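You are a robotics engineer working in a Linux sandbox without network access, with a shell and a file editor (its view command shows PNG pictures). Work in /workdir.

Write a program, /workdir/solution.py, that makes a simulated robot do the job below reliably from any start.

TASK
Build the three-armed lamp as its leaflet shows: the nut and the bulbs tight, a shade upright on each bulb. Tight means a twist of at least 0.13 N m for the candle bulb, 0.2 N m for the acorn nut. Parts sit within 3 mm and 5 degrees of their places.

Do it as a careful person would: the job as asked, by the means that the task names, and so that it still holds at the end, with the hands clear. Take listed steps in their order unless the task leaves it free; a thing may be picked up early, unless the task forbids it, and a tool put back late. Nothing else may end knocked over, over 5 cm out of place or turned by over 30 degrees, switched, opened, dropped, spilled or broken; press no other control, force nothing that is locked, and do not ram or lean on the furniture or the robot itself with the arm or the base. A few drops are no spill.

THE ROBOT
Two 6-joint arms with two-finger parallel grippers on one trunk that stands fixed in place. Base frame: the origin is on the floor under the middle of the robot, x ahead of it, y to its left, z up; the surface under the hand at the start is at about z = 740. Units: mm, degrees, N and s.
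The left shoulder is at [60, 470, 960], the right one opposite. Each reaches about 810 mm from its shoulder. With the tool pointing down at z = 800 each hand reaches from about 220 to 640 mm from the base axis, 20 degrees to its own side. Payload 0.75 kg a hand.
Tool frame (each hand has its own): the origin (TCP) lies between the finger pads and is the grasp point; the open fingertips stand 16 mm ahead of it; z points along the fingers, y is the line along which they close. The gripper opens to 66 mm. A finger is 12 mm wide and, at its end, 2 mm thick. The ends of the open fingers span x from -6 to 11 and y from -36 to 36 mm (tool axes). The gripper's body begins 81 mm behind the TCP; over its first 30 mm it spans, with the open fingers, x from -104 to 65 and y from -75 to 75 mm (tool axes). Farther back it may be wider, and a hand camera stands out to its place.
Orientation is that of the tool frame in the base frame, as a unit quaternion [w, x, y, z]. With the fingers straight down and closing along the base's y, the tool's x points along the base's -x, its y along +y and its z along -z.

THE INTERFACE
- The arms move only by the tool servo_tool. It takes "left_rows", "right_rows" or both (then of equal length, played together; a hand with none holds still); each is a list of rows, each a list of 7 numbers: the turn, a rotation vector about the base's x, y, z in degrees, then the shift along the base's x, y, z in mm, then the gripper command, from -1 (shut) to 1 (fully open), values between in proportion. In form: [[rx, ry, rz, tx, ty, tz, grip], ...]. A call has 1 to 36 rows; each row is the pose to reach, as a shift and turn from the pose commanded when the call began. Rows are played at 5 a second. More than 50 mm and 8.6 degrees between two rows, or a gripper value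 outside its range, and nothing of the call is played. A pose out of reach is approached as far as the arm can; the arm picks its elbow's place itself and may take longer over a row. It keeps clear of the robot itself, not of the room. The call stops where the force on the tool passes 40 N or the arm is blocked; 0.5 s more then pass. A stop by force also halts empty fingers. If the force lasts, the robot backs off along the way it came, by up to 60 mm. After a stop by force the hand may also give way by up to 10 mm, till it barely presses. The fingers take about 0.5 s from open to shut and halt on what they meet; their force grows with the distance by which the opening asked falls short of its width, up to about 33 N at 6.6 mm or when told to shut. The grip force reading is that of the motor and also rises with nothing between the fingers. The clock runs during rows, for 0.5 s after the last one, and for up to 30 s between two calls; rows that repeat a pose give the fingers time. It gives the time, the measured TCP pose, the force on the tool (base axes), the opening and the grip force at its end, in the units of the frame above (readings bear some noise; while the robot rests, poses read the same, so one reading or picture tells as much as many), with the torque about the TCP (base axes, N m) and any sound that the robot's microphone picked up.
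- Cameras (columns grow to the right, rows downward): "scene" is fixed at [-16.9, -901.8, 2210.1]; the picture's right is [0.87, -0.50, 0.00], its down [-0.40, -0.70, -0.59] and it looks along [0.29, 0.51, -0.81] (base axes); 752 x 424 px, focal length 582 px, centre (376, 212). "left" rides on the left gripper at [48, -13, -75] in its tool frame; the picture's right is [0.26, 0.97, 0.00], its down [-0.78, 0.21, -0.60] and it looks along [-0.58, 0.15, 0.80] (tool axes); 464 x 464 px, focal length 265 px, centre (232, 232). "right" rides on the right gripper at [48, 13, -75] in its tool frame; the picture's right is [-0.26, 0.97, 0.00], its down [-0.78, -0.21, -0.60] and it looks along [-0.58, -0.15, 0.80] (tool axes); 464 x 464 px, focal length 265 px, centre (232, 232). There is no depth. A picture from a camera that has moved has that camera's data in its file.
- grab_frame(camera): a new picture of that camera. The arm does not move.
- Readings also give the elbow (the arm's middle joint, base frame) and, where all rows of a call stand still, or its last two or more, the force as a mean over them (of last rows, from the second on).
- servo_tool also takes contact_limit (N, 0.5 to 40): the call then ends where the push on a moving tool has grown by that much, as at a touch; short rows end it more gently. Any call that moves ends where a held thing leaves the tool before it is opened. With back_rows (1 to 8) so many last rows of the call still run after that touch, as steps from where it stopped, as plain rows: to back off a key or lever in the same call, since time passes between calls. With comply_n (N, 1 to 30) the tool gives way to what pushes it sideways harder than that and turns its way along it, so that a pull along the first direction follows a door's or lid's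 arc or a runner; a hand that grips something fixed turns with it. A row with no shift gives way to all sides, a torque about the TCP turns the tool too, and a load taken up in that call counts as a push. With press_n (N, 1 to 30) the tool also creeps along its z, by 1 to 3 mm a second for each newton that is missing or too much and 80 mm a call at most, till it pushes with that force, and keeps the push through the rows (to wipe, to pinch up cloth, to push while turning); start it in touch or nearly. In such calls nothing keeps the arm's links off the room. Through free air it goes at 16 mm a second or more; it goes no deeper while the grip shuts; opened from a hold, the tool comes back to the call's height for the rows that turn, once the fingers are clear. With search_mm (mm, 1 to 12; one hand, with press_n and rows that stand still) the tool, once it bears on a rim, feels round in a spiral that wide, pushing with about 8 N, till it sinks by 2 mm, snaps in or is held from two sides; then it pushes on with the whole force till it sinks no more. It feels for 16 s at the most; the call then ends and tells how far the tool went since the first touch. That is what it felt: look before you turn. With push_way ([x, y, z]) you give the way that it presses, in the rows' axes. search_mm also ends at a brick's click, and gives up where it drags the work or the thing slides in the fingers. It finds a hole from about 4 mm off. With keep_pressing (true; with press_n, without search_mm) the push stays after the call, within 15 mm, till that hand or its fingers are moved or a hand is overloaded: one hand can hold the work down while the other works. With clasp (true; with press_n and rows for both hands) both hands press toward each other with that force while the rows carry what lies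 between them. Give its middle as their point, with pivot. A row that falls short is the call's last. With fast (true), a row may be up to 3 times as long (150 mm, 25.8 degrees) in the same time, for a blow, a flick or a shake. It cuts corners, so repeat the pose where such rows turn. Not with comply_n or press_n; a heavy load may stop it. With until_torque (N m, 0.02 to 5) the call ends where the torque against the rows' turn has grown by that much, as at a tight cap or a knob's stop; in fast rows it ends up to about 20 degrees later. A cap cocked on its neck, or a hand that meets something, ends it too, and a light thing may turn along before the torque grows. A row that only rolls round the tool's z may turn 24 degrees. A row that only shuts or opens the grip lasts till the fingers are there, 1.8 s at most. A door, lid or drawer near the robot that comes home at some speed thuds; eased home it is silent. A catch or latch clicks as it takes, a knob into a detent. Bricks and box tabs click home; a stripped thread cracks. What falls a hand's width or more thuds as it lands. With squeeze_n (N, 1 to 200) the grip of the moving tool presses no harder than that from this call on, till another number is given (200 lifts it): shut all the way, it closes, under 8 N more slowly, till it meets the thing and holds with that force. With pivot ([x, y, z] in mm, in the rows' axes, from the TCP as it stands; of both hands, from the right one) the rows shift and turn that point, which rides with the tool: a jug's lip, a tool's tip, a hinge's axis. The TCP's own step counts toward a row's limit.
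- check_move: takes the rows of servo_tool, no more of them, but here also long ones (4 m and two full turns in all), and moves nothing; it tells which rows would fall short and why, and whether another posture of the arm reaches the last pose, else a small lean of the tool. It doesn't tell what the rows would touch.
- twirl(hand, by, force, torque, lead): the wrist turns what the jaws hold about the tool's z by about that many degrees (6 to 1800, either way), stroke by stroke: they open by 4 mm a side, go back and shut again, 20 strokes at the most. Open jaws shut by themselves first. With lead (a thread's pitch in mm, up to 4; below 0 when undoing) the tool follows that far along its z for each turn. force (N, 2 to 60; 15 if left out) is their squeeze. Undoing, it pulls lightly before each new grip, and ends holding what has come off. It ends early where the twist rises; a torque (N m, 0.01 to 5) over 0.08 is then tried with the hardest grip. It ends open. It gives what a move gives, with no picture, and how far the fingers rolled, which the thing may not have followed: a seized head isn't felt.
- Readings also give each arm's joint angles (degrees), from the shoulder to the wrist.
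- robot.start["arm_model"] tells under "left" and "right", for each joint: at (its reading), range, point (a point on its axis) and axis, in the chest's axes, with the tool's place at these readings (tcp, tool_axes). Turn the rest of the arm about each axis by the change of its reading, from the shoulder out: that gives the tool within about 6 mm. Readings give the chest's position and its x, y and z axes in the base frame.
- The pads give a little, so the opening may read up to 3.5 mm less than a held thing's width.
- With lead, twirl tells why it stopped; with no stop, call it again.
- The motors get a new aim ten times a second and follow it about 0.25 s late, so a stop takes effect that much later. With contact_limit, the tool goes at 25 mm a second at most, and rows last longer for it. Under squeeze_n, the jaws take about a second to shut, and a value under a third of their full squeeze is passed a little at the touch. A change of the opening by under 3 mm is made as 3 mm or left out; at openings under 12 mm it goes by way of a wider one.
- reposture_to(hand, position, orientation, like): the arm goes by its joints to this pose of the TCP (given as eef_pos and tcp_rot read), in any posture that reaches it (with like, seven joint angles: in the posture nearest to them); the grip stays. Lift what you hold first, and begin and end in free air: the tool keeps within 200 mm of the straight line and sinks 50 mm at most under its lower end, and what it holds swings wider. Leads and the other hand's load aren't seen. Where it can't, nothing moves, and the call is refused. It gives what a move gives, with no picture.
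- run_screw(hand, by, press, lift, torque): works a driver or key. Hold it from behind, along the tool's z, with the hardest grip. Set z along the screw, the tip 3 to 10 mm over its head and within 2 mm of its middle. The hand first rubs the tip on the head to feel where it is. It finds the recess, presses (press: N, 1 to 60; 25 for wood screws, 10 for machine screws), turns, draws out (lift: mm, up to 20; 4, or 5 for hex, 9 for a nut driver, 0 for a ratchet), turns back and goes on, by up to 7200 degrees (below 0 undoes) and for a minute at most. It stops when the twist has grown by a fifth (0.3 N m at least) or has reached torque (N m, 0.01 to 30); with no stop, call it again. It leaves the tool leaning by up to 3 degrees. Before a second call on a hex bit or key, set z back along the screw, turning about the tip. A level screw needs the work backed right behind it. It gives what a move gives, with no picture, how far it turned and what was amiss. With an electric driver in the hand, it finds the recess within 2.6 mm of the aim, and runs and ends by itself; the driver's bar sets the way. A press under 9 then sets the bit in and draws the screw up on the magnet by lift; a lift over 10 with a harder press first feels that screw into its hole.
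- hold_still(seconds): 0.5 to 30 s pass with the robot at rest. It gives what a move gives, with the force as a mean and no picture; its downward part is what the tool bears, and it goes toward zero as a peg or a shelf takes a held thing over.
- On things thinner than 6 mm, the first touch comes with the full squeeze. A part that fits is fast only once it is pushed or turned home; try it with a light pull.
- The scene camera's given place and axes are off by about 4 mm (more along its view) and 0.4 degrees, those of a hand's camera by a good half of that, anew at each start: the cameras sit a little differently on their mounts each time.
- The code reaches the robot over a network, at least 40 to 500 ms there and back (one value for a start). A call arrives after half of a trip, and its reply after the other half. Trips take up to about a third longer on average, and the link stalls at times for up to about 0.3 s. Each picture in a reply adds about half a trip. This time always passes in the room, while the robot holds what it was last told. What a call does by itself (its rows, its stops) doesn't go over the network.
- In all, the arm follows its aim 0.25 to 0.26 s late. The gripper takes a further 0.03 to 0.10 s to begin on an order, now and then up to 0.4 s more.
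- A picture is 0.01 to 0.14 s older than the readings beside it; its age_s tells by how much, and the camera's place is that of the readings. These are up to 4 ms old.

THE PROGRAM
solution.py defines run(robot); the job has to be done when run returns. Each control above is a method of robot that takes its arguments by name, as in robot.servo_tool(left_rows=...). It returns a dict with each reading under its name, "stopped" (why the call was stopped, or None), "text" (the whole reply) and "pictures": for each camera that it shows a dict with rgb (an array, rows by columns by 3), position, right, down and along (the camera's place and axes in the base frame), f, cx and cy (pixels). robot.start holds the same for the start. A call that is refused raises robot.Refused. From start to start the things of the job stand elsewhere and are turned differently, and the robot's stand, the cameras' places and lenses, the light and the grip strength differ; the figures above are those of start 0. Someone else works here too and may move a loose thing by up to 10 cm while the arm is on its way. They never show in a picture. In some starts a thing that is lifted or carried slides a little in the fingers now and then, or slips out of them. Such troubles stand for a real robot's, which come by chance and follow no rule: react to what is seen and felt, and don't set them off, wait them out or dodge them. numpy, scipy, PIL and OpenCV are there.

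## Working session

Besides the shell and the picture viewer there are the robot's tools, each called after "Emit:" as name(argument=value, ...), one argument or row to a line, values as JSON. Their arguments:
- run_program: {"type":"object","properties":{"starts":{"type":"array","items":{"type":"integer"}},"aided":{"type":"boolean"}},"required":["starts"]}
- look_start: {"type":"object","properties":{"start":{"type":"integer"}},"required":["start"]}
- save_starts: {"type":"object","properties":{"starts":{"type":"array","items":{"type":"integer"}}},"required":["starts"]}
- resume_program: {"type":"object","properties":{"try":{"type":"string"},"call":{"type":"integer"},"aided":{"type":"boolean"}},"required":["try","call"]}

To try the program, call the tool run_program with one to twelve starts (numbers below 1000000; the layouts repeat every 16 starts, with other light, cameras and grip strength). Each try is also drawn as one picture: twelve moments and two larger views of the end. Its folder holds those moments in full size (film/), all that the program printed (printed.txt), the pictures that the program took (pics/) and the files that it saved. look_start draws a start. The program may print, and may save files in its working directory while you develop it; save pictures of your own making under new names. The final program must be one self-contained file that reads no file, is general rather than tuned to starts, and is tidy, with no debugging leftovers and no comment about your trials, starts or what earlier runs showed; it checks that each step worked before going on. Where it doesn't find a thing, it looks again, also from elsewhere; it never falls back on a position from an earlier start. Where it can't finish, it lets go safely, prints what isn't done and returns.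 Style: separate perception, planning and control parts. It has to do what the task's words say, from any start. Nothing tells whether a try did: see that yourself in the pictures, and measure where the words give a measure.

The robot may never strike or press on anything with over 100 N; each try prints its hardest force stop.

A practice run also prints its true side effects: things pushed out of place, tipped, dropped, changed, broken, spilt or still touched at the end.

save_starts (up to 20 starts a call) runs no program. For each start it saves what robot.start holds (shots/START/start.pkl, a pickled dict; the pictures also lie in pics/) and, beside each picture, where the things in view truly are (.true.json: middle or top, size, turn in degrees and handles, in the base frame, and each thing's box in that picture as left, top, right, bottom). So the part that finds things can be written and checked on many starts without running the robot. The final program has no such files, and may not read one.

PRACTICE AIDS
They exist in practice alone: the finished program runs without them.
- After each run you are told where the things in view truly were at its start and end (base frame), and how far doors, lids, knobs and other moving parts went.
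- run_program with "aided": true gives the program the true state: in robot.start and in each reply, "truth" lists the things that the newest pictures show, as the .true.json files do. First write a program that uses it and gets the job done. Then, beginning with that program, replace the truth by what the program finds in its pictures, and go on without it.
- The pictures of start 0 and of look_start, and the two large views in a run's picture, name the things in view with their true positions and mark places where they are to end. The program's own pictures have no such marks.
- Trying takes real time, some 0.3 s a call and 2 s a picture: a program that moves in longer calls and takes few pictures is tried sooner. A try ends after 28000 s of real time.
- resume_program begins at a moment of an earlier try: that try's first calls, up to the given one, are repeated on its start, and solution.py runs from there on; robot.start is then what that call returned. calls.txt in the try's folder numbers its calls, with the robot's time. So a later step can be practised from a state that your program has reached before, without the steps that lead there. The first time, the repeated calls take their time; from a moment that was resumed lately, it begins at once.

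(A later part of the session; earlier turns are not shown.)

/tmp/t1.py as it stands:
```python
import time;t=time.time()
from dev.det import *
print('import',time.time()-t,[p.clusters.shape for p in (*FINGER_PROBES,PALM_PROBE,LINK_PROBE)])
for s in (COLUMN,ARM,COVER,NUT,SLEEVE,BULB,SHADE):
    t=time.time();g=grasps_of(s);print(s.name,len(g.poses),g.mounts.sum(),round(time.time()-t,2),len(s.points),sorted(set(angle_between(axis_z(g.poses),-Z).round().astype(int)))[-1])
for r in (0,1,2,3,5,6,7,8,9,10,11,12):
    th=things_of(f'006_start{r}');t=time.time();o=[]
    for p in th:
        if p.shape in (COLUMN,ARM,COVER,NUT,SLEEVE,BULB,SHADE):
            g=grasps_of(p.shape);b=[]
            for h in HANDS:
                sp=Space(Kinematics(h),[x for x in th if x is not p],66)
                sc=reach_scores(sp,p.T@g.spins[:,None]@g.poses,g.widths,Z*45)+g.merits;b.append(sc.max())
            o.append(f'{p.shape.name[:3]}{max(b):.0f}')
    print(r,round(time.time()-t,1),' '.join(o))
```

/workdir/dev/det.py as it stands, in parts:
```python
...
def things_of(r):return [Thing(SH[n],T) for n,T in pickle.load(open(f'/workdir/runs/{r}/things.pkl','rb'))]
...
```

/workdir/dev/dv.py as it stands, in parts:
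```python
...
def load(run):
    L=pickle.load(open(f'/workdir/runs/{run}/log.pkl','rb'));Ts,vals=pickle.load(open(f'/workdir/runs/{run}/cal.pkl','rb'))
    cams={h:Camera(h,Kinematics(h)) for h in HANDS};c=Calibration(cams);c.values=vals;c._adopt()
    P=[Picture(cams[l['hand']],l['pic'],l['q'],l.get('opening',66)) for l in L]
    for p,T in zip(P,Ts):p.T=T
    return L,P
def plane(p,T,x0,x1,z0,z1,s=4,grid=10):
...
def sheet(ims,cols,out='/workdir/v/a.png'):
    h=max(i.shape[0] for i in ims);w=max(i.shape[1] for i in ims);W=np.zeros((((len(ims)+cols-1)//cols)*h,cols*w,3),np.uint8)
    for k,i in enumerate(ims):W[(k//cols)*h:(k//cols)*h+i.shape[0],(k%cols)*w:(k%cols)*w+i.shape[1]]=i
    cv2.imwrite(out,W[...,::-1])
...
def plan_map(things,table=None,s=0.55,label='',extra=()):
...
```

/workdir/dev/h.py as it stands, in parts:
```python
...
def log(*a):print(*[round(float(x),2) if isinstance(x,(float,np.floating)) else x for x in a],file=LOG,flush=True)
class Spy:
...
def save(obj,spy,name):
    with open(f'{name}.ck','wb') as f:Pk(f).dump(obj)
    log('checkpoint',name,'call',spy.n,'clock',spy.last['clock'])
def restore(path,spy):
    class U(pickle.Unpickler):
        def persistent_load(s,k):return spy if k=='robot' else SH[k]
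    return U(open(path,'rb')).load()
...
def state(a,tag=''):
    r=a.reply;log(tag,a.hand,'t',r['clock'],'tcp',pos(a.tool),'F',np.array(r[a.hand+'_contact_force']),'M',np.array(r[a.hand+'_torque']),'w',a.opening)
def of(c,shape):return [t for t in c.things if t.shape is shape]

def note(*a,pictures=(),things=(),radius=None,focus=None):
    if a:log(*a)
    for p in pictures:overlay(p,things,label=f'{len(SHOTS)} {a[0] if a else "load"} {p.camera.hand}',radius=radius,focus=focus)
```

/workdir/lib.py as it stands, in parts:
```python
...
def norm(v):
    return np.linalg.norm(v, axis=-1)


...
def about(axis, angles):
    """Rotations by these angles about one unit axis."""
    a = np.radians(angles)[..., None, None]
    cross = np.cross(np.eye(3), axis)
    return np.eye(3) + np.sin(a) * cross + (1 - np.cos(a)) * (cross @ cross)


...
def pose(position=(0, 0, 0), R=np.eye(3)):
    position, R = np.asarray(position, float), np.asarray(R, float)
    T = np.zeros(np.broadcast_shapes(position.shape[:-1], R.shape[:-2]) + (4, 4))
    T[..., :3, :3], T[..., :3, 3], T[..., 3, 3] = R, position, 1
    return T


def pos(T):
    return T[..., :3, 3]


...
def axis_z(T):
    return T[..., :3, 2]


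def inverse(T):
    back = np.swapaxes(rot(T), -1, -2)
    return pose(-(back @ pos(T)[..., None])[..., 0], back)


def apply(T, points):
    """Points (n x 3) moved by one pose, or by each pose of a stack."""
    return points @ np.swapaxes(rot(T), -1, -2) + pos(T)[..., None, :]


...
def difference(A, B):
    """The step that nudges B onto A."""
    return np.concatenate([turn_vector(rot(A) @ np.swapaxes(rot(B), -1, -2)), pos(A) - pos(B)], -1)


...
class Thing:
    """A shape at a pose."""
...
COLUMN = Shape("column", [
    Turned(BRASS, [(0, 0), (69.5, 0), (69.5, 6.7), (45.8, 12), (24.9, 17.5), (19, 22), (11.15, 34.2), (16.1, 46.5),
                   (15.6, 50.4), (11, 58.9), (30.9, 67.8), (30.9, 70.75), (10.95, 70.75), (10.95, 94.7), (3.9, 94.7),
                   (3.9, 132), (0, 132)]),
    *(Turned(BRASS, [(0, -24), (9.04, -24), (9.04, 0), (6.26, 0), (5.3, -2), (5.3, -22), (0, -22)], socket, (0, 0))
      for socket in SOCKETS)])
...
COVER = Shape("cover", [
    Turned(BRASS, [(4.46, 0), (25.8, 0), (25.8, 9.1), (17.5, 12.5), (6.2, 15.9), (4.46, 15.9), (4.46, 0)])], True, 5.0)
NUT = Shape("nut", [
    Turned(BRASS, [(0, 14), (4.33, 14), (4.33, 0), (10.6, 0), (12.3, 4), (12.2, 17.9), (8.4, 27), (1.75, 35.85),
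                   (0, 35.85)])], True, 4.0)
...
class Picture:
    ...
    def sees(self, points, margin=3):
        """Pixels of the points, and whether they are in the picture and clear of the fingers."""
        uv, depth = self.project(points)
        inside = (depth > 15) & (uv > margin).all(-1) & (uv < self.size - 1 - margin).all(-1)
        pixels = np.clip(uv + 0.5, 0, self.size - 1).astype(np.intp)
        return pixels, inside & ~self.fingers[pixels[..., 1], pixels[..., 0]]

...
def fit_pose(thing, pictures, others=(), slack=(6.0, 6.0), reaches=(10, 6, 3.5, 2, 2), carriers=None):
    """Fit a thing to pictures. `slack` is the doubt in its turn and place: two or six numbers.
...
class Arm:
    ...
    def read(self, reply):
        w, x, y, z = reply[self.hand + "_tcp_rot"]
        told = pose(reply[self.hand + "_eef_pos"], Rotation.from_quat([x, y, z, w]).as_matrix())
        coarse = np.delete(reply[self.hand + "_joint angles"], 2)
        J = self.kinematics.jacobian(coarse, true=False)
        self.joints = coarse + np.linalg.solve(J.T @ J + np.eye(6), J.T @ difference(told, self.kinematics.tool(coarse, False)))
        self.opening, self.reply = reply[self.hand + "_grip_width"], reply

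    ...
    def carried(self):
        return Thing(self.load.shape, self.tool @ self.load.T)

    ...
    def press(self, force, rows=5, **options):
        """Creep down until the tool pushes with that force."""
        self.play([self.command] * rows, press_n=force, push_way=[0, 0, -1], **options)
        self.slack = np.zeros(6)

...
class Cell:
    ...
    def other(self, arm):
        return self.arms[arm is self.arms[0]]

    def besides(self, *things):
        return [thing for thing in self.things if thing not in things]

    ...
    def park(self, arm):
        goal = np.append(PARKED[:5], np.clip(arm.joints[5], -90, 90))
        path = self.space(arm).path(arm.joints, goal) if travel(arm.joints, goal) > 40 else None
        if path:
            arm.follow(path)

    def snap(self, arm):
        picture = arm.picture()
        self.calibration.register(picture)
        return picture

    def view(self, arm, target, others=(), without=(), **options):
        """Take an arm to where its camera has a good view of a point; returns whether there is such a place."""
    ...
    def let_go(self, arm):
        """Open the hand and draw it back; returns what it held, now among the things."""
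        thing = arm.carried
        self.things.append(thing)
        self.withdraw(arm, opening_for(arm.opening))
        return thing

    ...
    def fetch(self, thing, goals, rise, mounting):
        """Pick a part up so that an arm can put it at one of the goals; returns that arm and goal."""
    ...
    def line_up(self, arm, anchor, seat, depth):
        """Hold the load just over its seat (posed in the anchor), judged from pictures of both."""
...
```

```bash
cd /workdir; cat dev/h.py dev/t1.py dev/dv.py dev/det.py build.sh par.sh
```

```text
# ---------------- dev harness
import pickle,time,os,sys
np.set_printoptions(precision=2,suppress=True,linewidth=170)
SH={s.name:s for s in (LEAFLET,COLUMN,SHADE,ARM_RACK,BULB_RACK,SLEEVE_BOARD,ARM,COVER,BULB,SLEEVE,NUT,HOLDER_ON_PAN)}
LOG=open('log.txt','w');CALLS=[]
def log(*a):print(*[round(float(x),2) if isinstance(x,(float,np.floating)) else x for x in a],file=LOG,flush=True)
class Spy:
    def __init__(s,r,n=0):s.r=r;s.n=n;s.start=r.start;s.Refused=r.Refused;s.last=r.start
    def __getattr__(s,k):
        f=getattr(s.r,k)
        def g(**kw):
            s.n+=1;o=f(**kw)
            if k!='grab_frame' and k!='check_move':s.last=o
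            CALLS.append((s.n,k,kw,{a:b for a,b in o.items() if a not in('pictures',)}))
            opts={a:b for a,b in kw.items() if 'rows' not in a}
            if k!='grab_frame' and (o.get('stopped') or 'out of reach' in o['text'] or k!='servo_tool' or 'press_n' in kw):
                log('   call',s.n,k,opts,'|',o.get('stopped'),'|',brief(o))
            return o
        return g
def brief(o):
    return ' / '.join(l for l in o['text'].split('\n') if not l.startswith(('left_','right_','chest','clock')))[:600]
import types
MOD=sys.modules['sol']=types.ModuleType('sol')
for _k,_v in list(globals().items()):
    if isinstance(_v,type) and _v.__module__==__name__:_v.__module__='sol';setattr(MOD,_k,_v)
class Pk(pickle.Pickler):
    def persistent_id(s,o):
        if isinstance(o,Shape) and o.name in SH:return o.name
        if isinstance(o,Spy):return 'robot'
def save(obj,spy,name):
    with open(f'{name}.ck','wb') as f:Pk(f).dump(obj)
    log('checkpoint',name,'call',spy.n,'clock',spy.last['clock'])
def restore(path,spy):
    class U(pickle.Unpickler):
        def persistent_load(s,k):return spy if k=='robot' else SH[k]
    return U(open(path,'rb')).load()
def from_survey(spy,n):
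    r=f'/workdir/runs/006_start{n}';L=pickle.load(open(r+'/log.pkl','rb'));Ts,vals=pickle.load(open(r+'/cal.pkl','rb'))
    spy.start={**spy.start,**spy.r.hold_still(seconds=0.5)};spy.n+=1
    c=Cell(spy);c.calibration.values=vals;c.calibration._adopt();cams=c.calibration.cameras
    P=[Picture(cams[l['hand']],l['pic'],l['q'],66) for l in L]
    for p,T in zip(P,Ts):p.T=T
    c.calibration.grain=Grain.merged([Grain.of(p,1.5) for p in P])
    c.table=Hull(CLOTH,pickle.load(open(r+'/table.pkl','rb')));c.things=[Thing(SH[k],T) for k,T in pickle.load(open(r+'/things.pkl','rb'))]
    return c
SHOTS=[]
def overlay(p,things,size=380,focus=None,radius=None,label=''):
    focus=things[0].middle if focus is None else focus;radius=radius or things[0].shape.radius
    c,d=p.project(np.array(focus));h=np.clip(radius/max(d,20)*p.focal*1.1,15,232);s=size/2/h
    M=np.array([[s,0,size/2-s*c[0]],[0,s,size/2-s*c[1]]]);im=cv2.warpAffine(p.rgb,M,(size,size),flags=cv2.INTER_CUBIC)
    for t in things:
        S=Sighting(t,p,[o for o in things if o is not t])
        if len(S.points)<2:continue
        S.search(t.T,2);r=S.residuals(t.T)[0];ok=(abs(r)<1)&(S.strength>0.4)
        for (u,v),k in zip(p.project(apply(t.T,S.points))[0]*s+M[:,2],ok):cv2.circle(im,(int(u*8),int(v*8)),7,(0,255,0) if k else (255,0,0),-1,cv2.LINE_AA,3)
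    im=cv2.rotate(im,cv2.ROTATE_180) if rot(p.T)[2,1]>0 else im
    cv2.putText(im,label,(2,12),0,0.45,(255,255,0));SHOTS.append(im)
def finish(cols=4):
    pickle.dump(CALLS,open('calls.pkl','wb'))
    for n in range(0,len(SHOTS),12):
        ims=SHOTS[n:n+12];h=ims[0].shape[0];W=np.zeros((((len(ims)+cols-1)//cols)*h,cols*h,3),np.uint8)
        for k,i in enumerate(ims):W[(k//cols)*h:(k//cols+1)*h,(k%cols)*h:(k%cols+1)*h]=i
        cv2.imwrite(f'sheet{n//12}.jpg',W[...,::-1])
def guarded(f):
    def run(robot):
        import traceback
        try:f(robot)
        except Exception:log(traceback.format_exc());print(traceback.format_exc()[-600:])
        finish()
    return run
def state(a,tag=''):
    r=a.reply;log(tag,a.hand,'t',r['clock'],'tcp',pos(a.tool),'F',np.array(r[a.hand+'_contact_force']),'M',np.array(r[a.hand+'_torque']),'w',a.opening)
def of(c,shape):return [t for t in c.things if t.shape is shape]

def note(*a,pictures=(),things=(),radius=None,focus=None):
    if a:log(*a)
    for p in pictures:overlay(p,things,label=f'{len(SHOTS)} {a[0] if a else "load"} {p.camera.hand}',radius=radius,focus=focus)
@guarded
def run(robot):
    spy=Spy(robot,37);c=from_survey(spy,5);c.things.remove(of(c,NUT)[0]);c.things.append(Thing(NUT,pose([445,-70,752],about(Z,-37)@about(Y,90))@pose(-NUT.middle)))
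    col=of(c,COLUMN)[0];fixed=[t for t in c.things if t.shape in STANDING and t is not col];loose=[t for t in c.things if t.shape not in STANDING]
    site=choose_site(col,fixed,loose,c.table);log(pos(site),difference(site,col.T))
    a,G,w,poses=plan_haul(c.arms,col,c.besides(col),site);log(a.hand,w,angle_between(axis_z(G),-Z),len(poses))
    c.grip(a,col,G,w);save(c,spy,'a')
    d=unit(pos(poses[-1])-pos(poses[0]));a.haul(poses@inverse(poses[0])@a.tool,d*11+Z*6);state(a,'hauled');log('vs site',difference(a.carried.T,site))
    col=c.let_go(a);b=c.other(a);ps=[c.snap(a)];c.view(b,col.middle+Z*30,[pos(ps[0].T)],distance=170);ps.append(c.snap(b))
    f=fit_pose(col,ps,[],(0.3,0.3,10,8,8,1),(14,9,6,3,2));col.T=f.T;f=fit_sockets(col,ps,[]);col.T=f.T;note('placed',difference(f.T,site),f.shares,pictures=ps,things=[col])
    save(c,spy,'b')
    for k in range(3):
        parts=[t for t in of(c,ARM) if t.middle[1]>200];part=min(parts,key=lambda t:-t.middle[2]+t.middle[0]/50)
        arm,goal=c.fetch(part,(col.T@SOCKETS[k])[None],43,True);seat=c.line_up(arm,col,SOCKETS[k],20.4);save(c,spy,f'c{k}')
        arm.press(10,search_mm=3);state(arm,'pressed');log('seat err',difference(arm.carried.T,seat))
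        t=c.let_go(arm);ps=[c.snap(arm),c.snap(c.other(arm))];t.T=col.T@SOCKETS[k];f=fit_pose(t,ps,c.besides(t),(3,3));note('seated',difference(f.T,t.T),f.shares,pictures=ps,things=[Thing(ARM,f.T)]);t.T=f.T
    save(c,spy,'d')
import sys;sys.path.insert(0,'/workdir')
from lib import *
import lib,pickle,time
from scipy.spatial import cKDTree
np.set_printoptions(precision=2,suppress=True,linewidth=170)
def load(run):
    L=pickle.load(open(f'/workdir/runs/{run}/log.pkl','rb'));Ts,vals=pickle.load(open(f'/workdir/runs/{run}/cal.pkl','rb'))
    cams={h:Camera(h,Kinematics(h)) for h in HANDS};c=Calibration(cams);c.values=vals;c._adopt()
    P=[Picture(cams[l['hand']],l['pic'],l['q'],l.get('opening',66)) for l in L]
    for p,T in zip(P,Ts):p.T=T
    return L,P
def plane(p,T,x0,x1,z0,z1,s=4,grid=10):
    xs=np.arange(x0,x1,1/s);zs=np.arange(z1,z0,-1/s);xx,zz=np.meshgrid(xs,zs)
    uv=p.project(apply(T,np.stack([xx,0*xx,zz],-1).reshape(-1,3)))[0].reshape(*xx.shape,2).astype(np.float32)
    im=cv2.remap(p.rgb,uv[...,0],uv[...,1],cv2.INTER_CUBIC)
    for x in range(int(np.ceil(x0/grid))*grid,int(x1),grid):
        im[::4,int((x-x0)*s)]=(0,255,255);cv2.putText(im,str(x),(int((x-x0)*s)-6,10),0,0.35,(0,255,0))
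    for z in range(int(np.floor(z1/grid))*grid,int(z0),-grid):
        im[int((z1-z)*s),::4]=(0,255,255);cv2.putText(im,str(z),(0,int((z1-z)*s)+4),0,0.35,(0,255,0))
    return im
def facing(p,c):
    d=unit((np.array(c)-pos(p.T))*[1,1,0]);return pose(c,frame(Z,d))
def sheet(ims,cols,out='/workdir/v/a.png'):
    h=max(i.shape[0] for i in ims);w=max(i.shape[1] for i in ims);W=np.zeros((((len(ims)+cols-1)//cols)*h,cols*w,3),np.uint8)
    for k,i in enumerate(ims):W[(k//cols)*h:(k//cols)*h+i.shape[0],(k%cols)*w:(k%cols)*w+i.shape[1]]=i
    cv2.imwrite(out,W[...,::-1])
def overlay(p,things,size=400,focus=None,radius=None,others=(),label=''):
    focus=things[0].middle if focus is None else focus;radius=radius or things[0].shape.radius
    c,d=p.project(np.array(focus));h=np.clip(radius/max(d,20)*p.focal*1.1,15,232);s=-size/2/h
    M=np.array([[s,0,size/2-s*c[0]],[0,s,size/2-s*c[1]]]);im=cv2.warpAffine(p.rgb,M,(size,size),flags=cv2.INTER_CUBIC)
    for t in things:
        S=Sighting(t,p,[o for o in [*things,*others] if o is not t])
        if len(S.points)<2:continue
        S.search(t.T,2);r=S.residuals(t.T)[0];ok=(abs(r)<1)&(S.strength>0.4)
        for (u,v),k in zip(p.project(apply(t.T,S.points))[0]*s+M[:,2],ok):cv2.circle(im,(int(u*8),int(v*8)),9,(0,255,0) if k else (255,0,0),-1,cv2.LINE_AA,3)
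    cv2.putText(im,label,(2,12),0,0.45,(255,255,0))
    return im
def fit_shape(make,par,insts,reaches=(5,3,2,1.5,1.5),sig=3.0,fixed=()):
    """insts: list of [T, pictures, slack6]"""
    names=[k for k in par if k not in fixed];p0=dict(par);n=len(names)
    for reach in reaches:
        sh=make(**par);var=[make(**{**par,k:par[k]+0.01}) for k in names];N=n+6*len(insts)
        rows=[]
        for a,(T,pics,slack) in enumerate(insts):
            for p in pics:
                S=Sighting(Thing(sh,T),p)
                if len(S.points)<6:continue
                S.search(T,reach);r,gr,pts=S.residuals(T);J=np.zeros((len(r),N))
                J[:,n+6*a:n+6*a+6]=np.einsum('ni,nij->nj',gr,motion_jacobian(pts-pos(T)))
                eye=apply(inverse(T),pos(p.T)[None])[0];gap=max(1.5,4.5*norm(eye-sh.middle)/p.focal)
                for k,v in enumerate(var):
                    q=v.edges(eye,gap)[0];d,i=cKDTree(q).query(S.points);dv=(q[i]-S.points)*(d<0.1)[:,None]/0.01
                    J[:,k]=dot(gr,dv@rot(T).T)
                rows.append((J,r,S.strength))
        J,r,st=(np.concatenate(x) for x in zip(*rows));x=np.zeros(N)
        pw=np.r_[np.full(n,sig**-2.),np.concatenate([np.array(i[2],float)**-2 for i in insts])]
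        off=np.r_[[par[k]-p0[k] for k in names],np.zeros(N-n)]
        for it in range(6):
            e=r+J@x;w=st/((reach/3.5)**2+e**2)/4;H=J.T@(J*w[:,None])+np.diag(pw);x=x-np.linalg.solve(H,J.T@(w*e)+pw*(x+off))
        for k,name in enumerate(names):par[name]+=x[k]
        for a,i in enumerate(insts):i[0]=nudged(i[0],x[n+6*a:n+6*a+6])
    sd=np.sqrt(np.diag(np.linalg.inv(H)))
    print(', '.join(f'{k}={par[k]:.2f}({s:.2f})' for k,s in zip(names,sd)),'inl',round(float(np.mean((abs(e)<1)*st)),2))
    for i in insts:print('  ',pos(i[0]),turn_vector(rot(i[0])))
    return make(**par)
import inspect
defs=lambda f:{k:float(v.default) for k,v in inspect.signature(f).parameters.items()}
def near_pics(P,c,dmax=230,n=12):
    o=[(norm(pos(p.T)-c),i) for i,p in enumerate(P) if p.sees(np.array([c],float),40)[1][0] and norm(pos(p.T)-c)<dmax]
    return [i for d,i in sorted(o)[:n]]
def truth_of(n):
    import json,glob
    out=[]
    for f in glob.glob(f'/workdir/shots/{n%16}/pics/*.true.json')+glob.glob(f'/workdir/runs/006_start{n%16}/pics/*.true.json')+glob.glob(f'/workdir/runs/007_start{n%16}/pics/*.true.json'):
        for t in json.load(open(f))['things']:
            if not any(t['name']==o['name'] and norm(np.subtract(t['centre'],o['centre']))<15 for o in out):out.append(t)
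    return out
PAL=np.array([[255,200,0],[0,0,255],[255,255,255],[255,0,0],[140,90,40],[0,90,0]],np.float32)
def classview(p):
    im=np.clip(p.classes@PAL,0,255).astype(np.uint8);im[p.fingers]//=3;return im
def plan_map(things,table=None,s=0.55,label='',extra=()):
    W,H=int(1150*s),int(640*s);im=np.full((H,W,3),60,np.uint8)
    px=lambda p:np.stack([(620-p[...,1])*s,(800-p[...,0])*s],-1).astype(np.int32)
    if table is not None:cv2.fillConvexPoly(im,cv2.convexHull(px(table.hull.points)),(70,70,120))
    for y in(470,-470):cv2.circle(im,tuple(map(int,px(np.array([60,y])))),int(555*s),(0,130,0),1)
    for x in range(200,800,100):cv2.line(im,(0,int((800-x)*s)),(8,int((800-x)*s)),(255,255,0));cv2.putText(im,str(x),(10,int((800-x)*s)+4),0,0.3,(255,255,0))
    for t in sorted(things,key=lambda t:t.middle[2]):
        for q,m in zip(px(apply(t.T,t.shape.points)),t.shape.materials):cv2.circle(im,tuple(map(int,q)),2 if t.shape.radius>75 and t.shape is not ARM else 1,tuple(map(float,PAL[m])),-1)
    for t in extra:
        for q in px(apply(t.T,t.shape.points)):cv2.circle(im,tuple(map(int,q)),0,(0,255,255),-1)
    cv2.putText(im,label,(2,12),0,0.45,(255,255,0));return im
from dev.dv import *
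NAMES={'column':'lamp column','arm':'lamp arm','cover':'column cover','nut':'acorn nut','sleeve':'candle sleeve','bulb':'candle bulb','shade':'small red shade'}
ORDER=[(LEAFLET,1),(COLUMN,1),(SHADE,3),(ARM_RACK,1),(BULB_RACK,1),(SLEEVE_BOARD,1),(ARM,3),(COVER,1),(BULB,3),(SLEEVE,3),(NUT,1)]
SH={s.name:s for s,_ in ORDER}
def things_of(r):return [Thing(SH[n],T) for n,T in pickle.load(open(f'/workdir/runs/{r}/things.pkl','rb'))]
if __name__=='__main__':
  for r in sys.argv[1:]:
    L,P=load(r);t=time.time();BD=Backdrop(P);V=Votes(P,BD);t1=time.time()-t;known=[BD.leaflet];tr=truth_of(int(r.split('start')[1]));out=[];A=[];B=[]
    for sh,n in ORDER[1:]:
        f=find(sh,n,V,P,known);known+=f;s=sh.name[:3]+':'
        for th in f:
            c=[x['centre'] for x in tr if x['name']==NAMES.get(sh.name,sh.name)];d=min([norm(np.array(x)-th.middle) for x in c],default=-1)
            s+=f' {th.quality:.2f}'+(f'/{d:.0f}!' if d>12 else '')
            if 0<=d<12:A.append(th.middle);B.append(min(c,key=lambda x:norm(np.array(x)-th.middle)))
        out.append(s+(' MISSING' if len(f)<n else ''))
    E=np.array(A)-B
    print(r[9:],f'{t1:.0f}/{time.time()-t:.0f}s',pos(BD.leaflet.T).round(),' '.join(out),flush=True)
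    pickle.dump([(k.shape.name,k.T) for k in known],open(f'runs/{r}/things.pkl','wb'))
#!/bin/bash
# build.sh [extra dev file]  -> solution.py ; lib.py always holds the sources alone
cd /workdir; cat src/[a-z]_*.py > lib.py; cat lib.py "$@" > solution.py
#!/bin/bash
# par.sh module : run a dev module on the 12 survey runs in two processes
export OMP_NUM_THREADS=1 OPENBLAS_NUM_THREADS=1; python -m dev.$1 006_start{0,1,2,3,5,6} > /tmp/a 2>&1 & python -m dev.$1 006_start{7,8,9,10,11,12} >/tmp/b 2>&1; wait; cat /tmp/a /tmp/b
```

```bash
cd /workdir; ls v | head -50; ls runs; ls runs/011_start5; cat runs/011_start5/log.txt | tail -60 | cut -c1-260
```

```text
a.png
b.png
left.png
right.png
002_start0
003_start4
004_start4
005_start4
005_start8
006_start0
006_start1
006_start10
006_start11
006_start12
006_start2
006_start3
006_start5
006_start6
006_start7
006_start8
006_start9
007_start5
008_start5
008_start8
009_start5
010_start5
011_start5
a.ck
b.ck
c0.ck
c1.ck
c2.ck
calls.pkl
calls.txt
d.ck
film
film.png
log.txt
pics
printed.txt
sheet0.jpg
sheet1.jpg
sheet2.jpg
solution.py
[350.    30.   740.03] [  -0.      0.      8.   -112.91  -47.2     0.  ]
right 18.1 30.0 23
confirm column [-0.   -0.09  0.13  0.15 -0.12  0.55] 0.83 1.0 [-0.06 -0.06  0.15  0.02 -0.22 -1.02]
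shut 0.36 [-0.07  0.13  0.05  0.06  0.53 -0.33] width 18.1 17.6
checkpoint a call 46 clock 56.9
hauled right t 65.1 tcp [362.98  -2.47 830.19] F [-2.2  0.1 -5.9] M [ 0.04 -0.19 -0.26] w 18.0
vs site [ 0.18  0.22 -1.75 10.35 -4.78  1.17]
placed [ 0.1  -0.15 -2.23 10.56 -3.58  0.55] [0.73 0.8 ]
checkpoint b call 53 clock 72.6
fetch arm [505.1  343.43 805.51] left 1.76 width 13.1 lean 1.54 tilt 0.0 [np.float64(-0.1588854440528138), np.float64(-2.350285308430313)]
confirm arm [ 0.22 -0.55 -0.23 -0.02  0.03 -0.83] 0.8 0.79 [ 0.07 -0.06 -0.05  0.44  1.7   0.38]
shut 0.51 [ 0.04 -0.09 -0.2   0.45  0.63 -0.59] width 13.1 13.2
load arm [-0.94  0.48 -0.57  0.18 -0.38 -0.71] [0.8  0.65] [ 46 152] reg [array([ 0.  , -0.03,  0.01,  0.32,  0.23,  0.02]), array([-0.04, -0.06,  0.01,  0.17, -0.06,  0.08])]
anchor [-0.09  0.08  0.1  -0.04 -0.33 -0.49] [0.85 0.82] [484 412]
lined 0.74 [ -0.04   0.05   0.13   0.21  -0.01 -23.92]
load arm [ 0.24 -0.15  0.15 -0.37  0.15  0.43] [0.83 0.67 0.93 0.57] [ 17 113  46 147] reg [array([ 0.01, -0.03,  0.04,  0.26,  0.33, -0.09]), array([-0.07, -0.03,  0.05, -0.04, -0.15,  0.02])]
anchor [ 0.03  0.01 -0.15 -0.19 -0.07 -0.18] [0.89 0.82] [496 405]
lined 0.85 [  0.24   0.04   0.01  -0.35   0.59 -25.6 ]
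checkpoint c0 call 78 clock 114.7
   call 79 servo_tool {'press_n': 10, 'push_way': [0, 0, -1], 'search_mm': 3} | None | left joints allow a turn about the tool's z of: [260.0, -80.0] / the left tool went since the first touch: [0.1, -0.3, -0.5]
pressed left t 133.7 tcp [383.01  39.91 851.3 ] F [-9.6 11.  11.5] M [-0.03  0.    0.11] w 13.2
seat err [ 0.34  0.04 -0.63  0.27 -0.19 -0.2 ]
seated [-0.43  0.73 -0.28  0.39  0.49  0.1 ] [0.81 0.65]
fetch arm [567.08 320.5  805.69] left 2.1 width 13.1 lean 1.47 tilt 0.0 [np.float64(-0.1588848554326847), np.float64(-0.6566407087909178)]
confirm arm [ 0.13 -0.04 -0.08 -0.63  0.13 -0.79] 0.82 0.82 [ 0.12 -0.08 -0.07  0.38  1.82  0.27]
shut 0.21 [-0.03 -0.09 -0.02 -0.54 -0.39 -0.58] width 13.1 13.2
load arm [ 0.04  0.39 -0.76 -0.38  0.12 -1.18] [0.63 0.76] [ 40 207] reg [array([ 0.01, -0.03, -0.05,  0.1 ,  0.16, -0.37]), array([ 0.02, -0.06, -0.02, -0.05,  0.08,  0.16])]
anchor [-0.07  0.07 -0.03  0.17  0.09  0.35] [0.88 0.79] [445 384]
lined 0.38 [  0.07  -0.19   0.11   0.06   0.02 -24.64]
load arm [ 0.71 -0.21  0.11 -0.25 -0.    0.75] [0.69 0.73 0.68 0.8 ] [ 26 155  41 223] reg [array([ 0.02, -0.03, -0.04,  0.19,  0.17, -0.11]), array([-0.07, -0.12,  0.01, -0.14, -0.11,  0.03])]
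anchor [ 0.04  0.01 -0.2   0.04  0.12 -0.15] [0.85 0.75] [463 380]
lined 0.72 [ -0.03  -0.08  -0.09   0.17  -0.6  -26.24]
checkpoint c1 call 108 clock 189.0
   call 109 servo_tool {'press_n': 10, 'push_way': [0, 0, -1], 'search_mm': 3} | None | left joints allow a turn about the tool's z of: [20.0, -320.0] / the left tool went since the first touch: [-0.1, -0.1, -2.9]
pressed left t 208.4 tcp [336.81  37.01 851.87] F [ 4.  -4.8  9.3] M [ 0.07  0.02 -0.05] w 13.2
seat err [-1.79 -0.99  0.28 -0.53 -0.06  0.56]
seated [-0.73 -1.    0.36 -0.59  0.37  0.55] [0.78 0.8 ]
fetch arm [411.69 491.17 784.07] left 5.83 width 13.1 lean 3.96 tilt 0.0 [np.float64(-0.15889169576127848), np.float64(-0.15889169576127848)]
confirm arm [-0.36  0.6  -0.06 -0.09 -0.27 -1.1 ] 0.72 0.8 [-0.04  0.1  -0.13 -0.33  1.28  0.32]
shut 1.03 [ 0.04  0.27 -0.61 -0.94  0.11 -0.92] width 13.1 13.2
load arm [ 0.58  0.6  -0.08  0.29 -0.21 -0.57] [0.82 0.73] [ 48 102] reg [array([ 0.01, -0.  , -0.01,  0.21, -0.05,  0.04]), array([-0.02, -0.01, -0.03, -0.15,  0.12,  0.3 ])]
anchor [-0.01 -0.08  0.16 -0.25 -0.05  0.63] [0.84 0.8 ] [425 170]
lined 0.8 [ -0.02  -0.15  -0.09   0.6   -0.13 -25.07]
load arm [-0.65  0.06 -0.08  0.05 -0.18 -0.27] [0.84 0.69 0.86 0.71] [ 51  98  51 104] reg [array([ 0.02, -0.03, -0.03,  0.32, -0.15,  0.08]), array([-0.01, -0.04, -0.02, -0.26,  0.03,  0.13])]
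anchor [-0.01  0.01  0.05  0.16 -0.09 -0.2 ] [0.83 0.87] [419 145]
lined 1.1 [  0.05   0.02  -0.06  -0.9    0.2  -25.02]
checkpoint c2 call 143 clock 259.8
   call 144 servo_tool {'press_n': 10, 'push_way': [0, 0, -1], 'search_mm': 3} | stopped in row 5 (left hand): it sank and bears again, or is held from two sides; the commanded pose is now the measured one | left joints allow a turn about the tool's z of: [140
pressed left t 270.0 tcp [361.72  -2.46 851.68] F [ 1.2 -0.9  1.5] M [0.16 0.02 0.03] w 13.2
seat err [-2.37 -1.31  0.68 -0.22 -0.39  0.1 ]
seated [ 0.87 -0.11 -0.25  0.43 -0.44 -0.59] [0.76 0.7 ]
checkpoint d call 148 clock 273.2
```

View /workdir/start0/pics/000_scene.png

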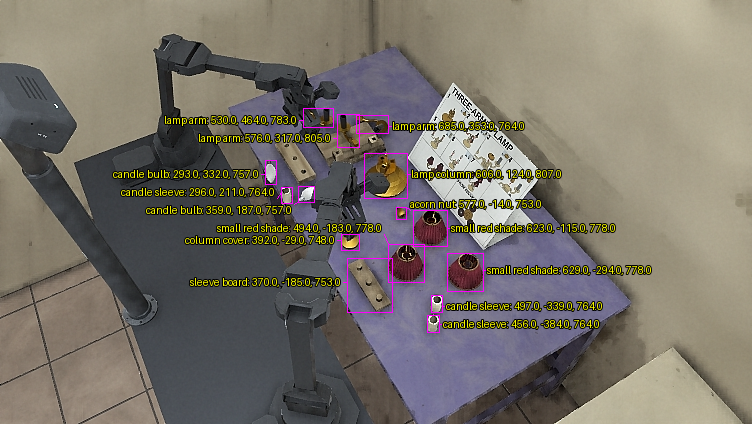

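```bash
cd /workdir; cat > /tmp/lf.py <<'E'
from dev.det import *
best=[]
for r in ['006_start5','006_start0','006_start8','006_start9','006_start2']:
    L,P=load(r);lf=things_of(r)[0]
    T=lf.T@pose([0,0,3.6],about(Y,30))
    for i,p in enumerate(P):
        g=apply(T,np.array([[0,y,z] for y in (-200,-100,0,100,200) for z in (10,80,150,220)],float))
        s=p.sees(g)[1].mean();best.append((s/norm(pos(p.T)-g.mean(0)),r,i))
best.sort(reverse=True);ims=[]
for s,r,i in best[:2]:
    L,P=load(r);lf=things_of(r)[0];T=lf.T@pose([0,0,3.6],about(Y,30))@pose(R=about(Z,-90))
    ims.append(plane(P[i],T,-210,210,0,297,s=2,grid=1000))
sheet(ims,2)
E
python /tmp/lf.py; ls runs/003_start4/pics | head -40
```

```text
000_left.json
000_left.png
000_right.json
000_right.png
000_scene.json
000_scene.png
004_left.json
004_left.png
006_left.json
006_left.png
008_left.json
008_left.png
011_left.json
011_left.png
013_left.json
013_left.png
015_left.json
015_left.png
018_left.json
018_left.png
020_left.json
020_left.png
023_left.json
023_left.png
025_left.json
025_left.png
027_left.json
027_left.png
030_left.json
030_left.png
032_left.json
032_left.png
035_left.json
035_left.png
```

View /workdir/v/a.png

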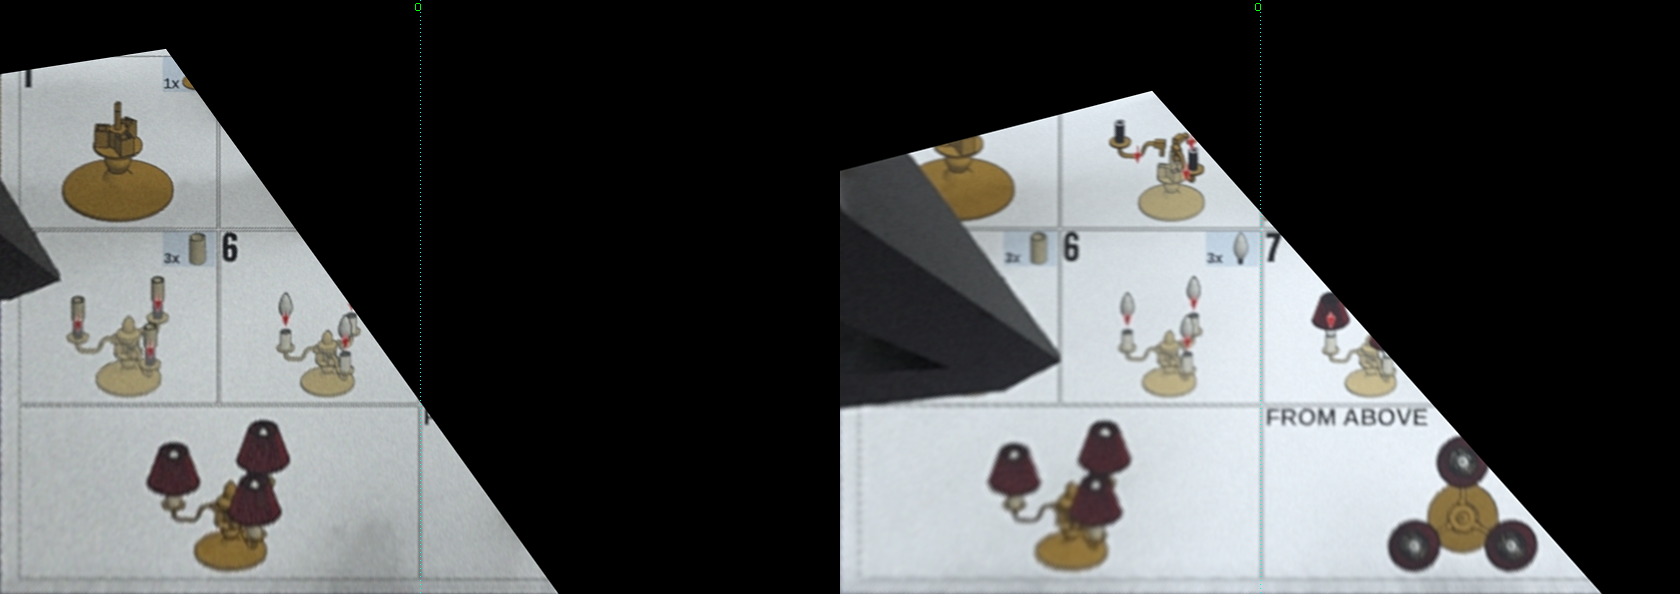

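```bash
cd /workdir; ls runs/011_start5/film; cat runs/011_start5/printed.txt | head; cat > /tmp/pm.py <<'E'
import os;os.chdir('/tmp')
exec(open('/workdir/lib.py').read()+open('/workdir/dev/h.py').read())
c=restore('/workdir/runs/011_start5/d.ck',None)
for t in c.things:print(t.shape.name,t.middle,axis_z(t.T))
from dev.dv import plan_map,sheet
import dev.dv as dv
sheet([plan_map(c.things,c.table,0.9)],1)
E
python /tmp/pm.py
```

```text
00_35s.png
01_48s.png
02_64s.png
03_79s.png
04_94s.png
05_106s.png
06_142s.png
07_167s.png
08_185s.png
09_220s.png
10_248s.png
11_274s.png
leaflet [839.07  69.07 871.05] [-0. -0.  1.]
shade [ 476.68 -249.98  777.76] [-0.01 -0.    1.  ]
shade [ 606.34 -152.84  779.08] [ 0.   -0.01  1.  ]
shade [ 679.25 -345.57  778.35] [-0.   -0.01  1.  ]
arm rack [564.95 314.84 767.02] [0. 0. 1.]
bulb rack [382.19 340.71 751.15] [0. 0. 1.]
sleeve board [ 366.76 -184.85  753.07] [-0. -0.  1.]
cover [ 439.7  -146.08  747.54] [-0.  0.  1.]
bulb [361.02 192.96 757.39] [ 0.94 -0.26 -0.21]
bulb [625.59 160.77 757.46] [ 0.98 -0.06 -0.21]
bulb [313.31 304.77 757.46] [ 0.46 -0.86 -0.21]
sleeve [613.94  20.22 764.22] [ 0. -0.  1.]
sleeve [ 386.65 -324.12  764.28] [-0.  0.  1.]
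sleeve [ 565.85 -274.21  764.78] [-0.   -0.01 -1.  ]
nut [445. -70. 752.] [ 0.8 -0.6  0. ]
column [360.5   26.23 806.55] [0. 0. 1.]
arm [421.8   67.41 846.44] [0.01 0.01 1.  ]
arm [294.13  59.02 846.89] [-0.02  0.01  1.  ]
arm [365.73 -47.39 846.58] [-0.   -0.01  1.  ]
```

View /workdir/runs/011_start5/film.png

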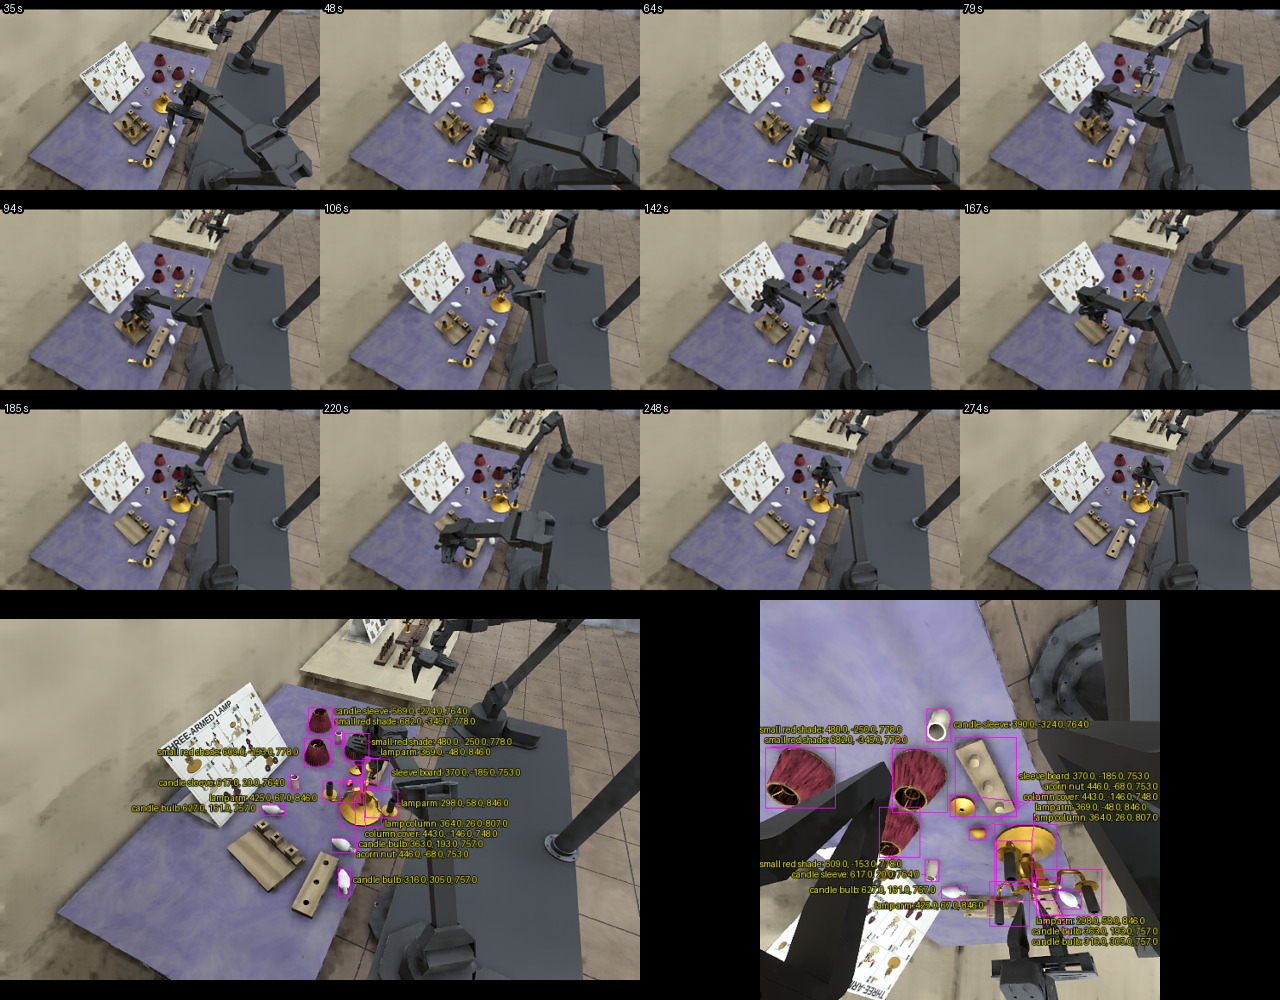

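```bash
cd /workdir; cat > dev/t3.py <<'E'
def insert(c,arm,anchor,seat_local,depth,force=8):
    seat=c.line_up(arm,anchor,seat_local,depth)
    arm.press(force,rows=3);state(arm,'pressed');log('seat err',difference(arm.carried.T,seat))
    return seat
def check(c,t,arm,T=None):
    ps=[c.snap(arm),c.snap(c.other(arm))];T=t.T if T is None else T
    f=fit_pose(Thing(t.shape,T),ps,c.besides(t),(3,3));note('seated',difference(f.T,T),pos(f.T),f.shares,pictures=ps,things=[Thing(t.shape,f.T)],radius=45);t.T=f.T
@guarded
def run(robot):
    spy=Spy(robot,148);c=restore('/workdir/runs/011_start5/d.ck',spy);col=of(c,COLUMN)[0]
    S=pose(Z*108.4)
    arm,goal=c.fetch(of(c,COVER)[0],(col.T@S)[None],46,True);S=inverse(col.T)@goal
    insert(c,arm,col,S,23.6);t=c.let_go(arm);check(c,t,arm);save(c,spy,'a')
    nut=of(c,NUT)[0];ps=[]
    for a in c.arms:
        c.view(a,nut.middle,[pos(p.T) for p in ps],distance=130);ps.append(c.snap(a));c.park(a)
    fits=[fit_pose(Thing(NUT,pose(nut.middle,about(Z,az)@about(Y,90))@pose(-NUT.middle)),ps,c.besides(nut),(12,6)) for az in range(0,360,30)]
    f=max(fits,key=lambda f:f.share);nut.T=f.T;note('nut',nut.middle,axis_z(nut.T),f.shares,pictures=ps,things=[nut])
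    S=pose(Z*124.3)
    arm,goal=c.fetch(nut,(col.T@S)[None],30,True);S=inverse(col.T)@goal;save(c,spy,'b')
    insert(c,arm,col,S,7.7,5);save(c,spy,'c');t=c.let_go(arm);check(c,t,arm);save(c,spy,'d')
E
./build.sh dev/h.py dev/t3.py
```

```text
(no output)
```

Emit:
resume_program(
  try="011_start5",
  call=148,
)

```text
start 5: the program ran to its end; ended at 330 s after 37 calls; force stops 0; side effects: none; picture: runs/012_start5/film.png
truly, at the start (base frame, mm): lamp column middle [466.0, 77.0, 807.0], turned 178.0 degrees; lamp arm middle [508.0, 343.0, 805.0], turned 70.0 degrees; candle sleeve middle [390.0, -324.0, 764.0], turned 154.0 degrees; small red shade middle [609.0, -153.0, 778.0], turned 13.0 degrees; lamp arm middle [570.0, 320.0, 805.0], turned 70.0 degrees; candle sleeve middle [617.0, 20.0, 764.0], turned 120.0 degrees; small red shade middle [682.0, -345.0, 778.0], turned -16.0 degrees; lamp arm middle [415.0, 491.0, 783.0], turned -160.0 degrees; candle sleeve middle [569.0, -274.0, 764.0], turned -145.0 degrees; small red shade middle [480.0, -250.0, 778.0], turned -90.0 degrees; column cover middle [443.0, -146.0, 748.0], turned 130.0 degrees; candle bulb middle [363.0, 193.0, 757.0], turned -79.0 degrees; candle bulb middle [316.0, 305.0, 757.0], turned -125.0 degrees; candle bulb middle [627.0, 161.0, 757.0], turned -66.0 degrees; acorn nut middle [446.0, -68.0, 753.0], turned -37.0 degrees; sleeve board middle [370.0, -185.0, 753.0], turned -90.0 degrees
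truly, at the end (base frame, mm): lamp column middle [364.0, 26.0, 807.0], turned -176.0 degrees; lamp arm middle [425.0, 67.0, 845.0], turned 34.0 degrees; candle sleeve middle [390.0, -324.0, 764.0], turned 154.0 degrees; small red shade middle [609.0, -153.0, 778.0], turned 13.0 degrees; lamp arm middle [298.0, 58.0, 845.0], turned 154.0 degrees; candle sleeve middle [617.0, 20.0, 764.0], turned 120.0 degrees; small red shade middle [682.0, -345.0, 778.0], turned -16.0 degrees; lamp arm middle [369.0, -48.0, 845.0], turned -86.0 degrees; candle sleeve middle [569.0, -274.0, 764.0], turned -145.0 degrees; small red shade middle [480.0, -250.0, 778.0], turned -90.0 degrees; column cover middle [364.0, 26.0, 857.0], turned 95.0 degrees; candle bulb middle [363.0, 193.0, 757.0], turned -79.0 degrees; candle bulb middle [316.0, 305.0, 757.0], turned -125.0 degrees; candle bulb middle [627.0, 161.0, 757.0], turned -66.0 degrees; acorn nut middle [446.0, -68.0, 753.0], turned -37.0 degrees; bulb rack middle [385.0, 340.0, 751.0], turned -90.0 degrees
Traceback (most recent call last):
  File "solution.py", line 2009, in run
    try:f(robot)
        ~^^^^^^^
  File "solution.py", line 2039, in run
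    arm,goal=c.fetch(nut,(col.T@S)[None],30,True);S=inverse(col.T)@goal;save(c,spy,'b')
             ~~~~~~~^^^^^^^^^^^^^^^^^^^^^^^^^^^^^
  File "solution.py", line 1907, in fetch
    raise Mishap(f"no grasp was found for the {thing.shape.name}")
sol.Mishap: no grasp was found for the nut
```

```bash
cd /workdir; cut -c1-250 runs/012_start5/log.txt | head -30; wc -l solution.py lib.py
```

```text
fetch cover [ 439.7  -146.08  747.54] right 2.1 width 51.6 lean 14.79 tilt 15.0 [np.float64(2.8831171794552413), np.float64(2.7782988422114436)]
confirm cover [-0.26  0.18 -0.   -0.09  0.4   1.77] 0.98 1.0 [-0.1  -0.02  0.14 -0.21 -0.34  0.01]
shut 0.75 [-0.13 -0.06  0.26 -0.35  0.46  0.39] width 51.6 50.4
load cover [-0.54 -0.63  0.18  0.01  0.15  1.02] [0.66 0.79] [110  97] reg [array([-0.04, -0.02, -0.02,  0.04,  0.02,  0.01]), array([ 0.03, -0.05,  0.02,  0.31, -0.13, -0.09])]
anchor [ 0.17 -0.03 -0.2   0.08  0.2  -0.26] [0.6  0.87] [142 291]
lined 0.98 [ -0.13   0.11  -0.2   -0.67   0.44 -29.28]
load cover [-0.98  0.14  3.81 -0.06  0.04 -0.12] [0.62 0.75 0.17 0.62] [113 104 114  96] reg [array([-0.03,  0.01, -0.01, -0.16,  0.21, -0.13]), array([ 0.06, -0.06, -0.01,  0.16, -0.03, -0.06])]
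anchor [ 0.04 -0.03 -0.19 -0.07  0.4   0.35] [0.77 0.88] [122 291]
lined 1.03 [  0.34   0.09  -0.23   0.61   0.53 -27.62]
   call 175 servo_tool {'press_n': 8, 'push_way': [0, 0, -1]} | None | right joints allow a turn about the tool's z of: [40.0, -310.0]
pressed right t 316.9 tcp [361.88  22.48 890.22] F [0.7 0.6 1.3] M [-0.06  0.1  -0.05] w 49.2
seat err [ 0.02 -0.57  0.27  0.74  1.29 21.92]
seated [ 0.14  0.15 -0.    0.38 -1.15 -2.05] [361.72  26.79 868.52] [0.28 0.16]
checkpoint a call 179 clock 319.9
nut [450.6  -65.98 752.11] [-0.8  -0.6   0.05] [0.   0.71]
Traceback (most recent call last):
  File "solution.py", line 2009, in run
    try:f(robot)
        ~^^^^^^^
  File "solution.py", line 2039, in run
    arm,goal=c.fetch(nut,(col.T@S)[None],30,True);S=inverse(col.T)@goal;save(c,spy,'b')
             ~~~~~~~^^^^^^^^^^^^^^^^^^^^^^^^^^^^^
  File "solution.py", line 1907, in fetch
    raise Mishap(f"no grasp was found for the {thing.shape.name}")
sol.Mishap: no grasp was found for the nut

  2040 solution.py
  1941 lib.py
  3981 total
```

View /workdir/runs/012_start5/sheet0.jpg

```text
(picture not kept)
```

```bash
cd /workdir; sed -n 150,190p runs/012_start5/calls.txt | cut -c1-200; python - <<'E'
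import pickle,numpy as np
C=pickle.load(open('runs/012_start5/calls.pkl','rb'))
for n,k,kw,o in C:
    if 155<=n<=177 and k=='servo_tool':print(n,o['clock'],o['right_eef_pos'],o['right_grip_width'],o['right_grasp_force'],o['right_contact_force'])
E
```

```text
150 279.8 s servo_tool
151 280.6 s servo_tool
152 280.7 s grab_frame
153 282.6 s servo_tool
154 283.8 s servo_tool
155 285.6 s servo_tool
156 286.4 s servo_tool
157 288.8 s servo_tool
158 290.8 s servo_tool
159 294.7 s servo_tool
160 295.5 s servo_tool
161 301.7 s servo_tool
162 302.5 s servo_tool
163 303.7 s servo_tool
164 307.4 s servo_tool
165 307.5 s grab_frame
166 307.7 s grab_frame
167 309.8 s servo_tool
168 310.6 s servo_tool
169 311.4 s servo_tool
170 311.5 s grab_frame
171 311.7 s grab_frame
172 313.9 s servo_tool
173 314.9 s servo_tool
174 315.7 s servo_tool
175 316.9 s servo_tool
176 317.9 s servo_tool
177 319.9 s servo_tool
178 320.0 s grab_frame
179 320.2 s grab_frame
180 320.6 s grab_frame
181 324.7 s servo_tool
182 325.5 s servo_tool
183 325.7 s grab_frame
184 329.6 s servo_tool
185 330.4 s servo_tool
155 285.6 [445.8, -148.9, 761.0] 66.0 0.1 [0.1, -0.5, 1.3]
156 286.4 [445.9, -147.4, 760.3] 66.0 0.2 [-4.2, -4.0, 1.9]
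157 288.8 [446.6, -146.8, 760.4] 50.4 22.5 [-4.3, -4.0, 3.0]
158 290.8 [446.2, -146.7, 799.9] 50.4 22.1 [0.3, 0.0, -3.8]
159 294.7 [446.5, -146.0, 801.3] 50.4 22.8 [0.6, 0.1, -3.2]
160 295.5 [446.6, -145.9, 801.5] 50.4 22.8 [0.9, 0.7, -3.5]
161 301.7 [367.0, 25.2, 915.2] 50.4 22.0 [-4.6, -7.7, -1.2]
162 302.5 [367.0, 25.3, 915.3] 50.4 23.0 [-4.9, -7.1, -1.4]
163 303.7 [367.0, 25.5, 915.3] 50.4 22.9 [-4.6, -6.3, -1.4]
164 307.4 [366.5, 25.7, 915.0] 50.4 22.3 [-4.6, -7.1, -0.9]
167 309.8 [362.5, 22.1, 894.9] 49.2 18.8 [6.3, 7.9, -1.7]
168 310.6 [362.9, 22.5, 895.4] 49.2 18.9 [4.4, 6.3, -2.5]
169 311.4 [364.4, 22.6, 899.2] 49.2 19.1 [2.5, 3.1, -2.7]
172 313.9 [363.8, 24.0, 901.9] 49.2 18.8 [-3.1, -4.6, -0.2]
173 314.9 [364.7, 23.9, 900.7] 49.2 19.0 [-1.0, -3.5, 0.2]
174 315.7 [362.6, 23.4, 897.1] 49.2 19.2 [-3.9, -6.0, -0.8]
175 316.9 [363.8, 25.1, 891.4] 49.2 18.9 [0.7, 0.6, 1.3]
176 317.9 [362.7, 23.6, 887.4] 65.2 0.1 [-4.5, -5.2, 0.2]
177 319.9 [364.0, 12.9, 937.6] 65.2 0.0 [0.9, 0.7, -2.5]
```

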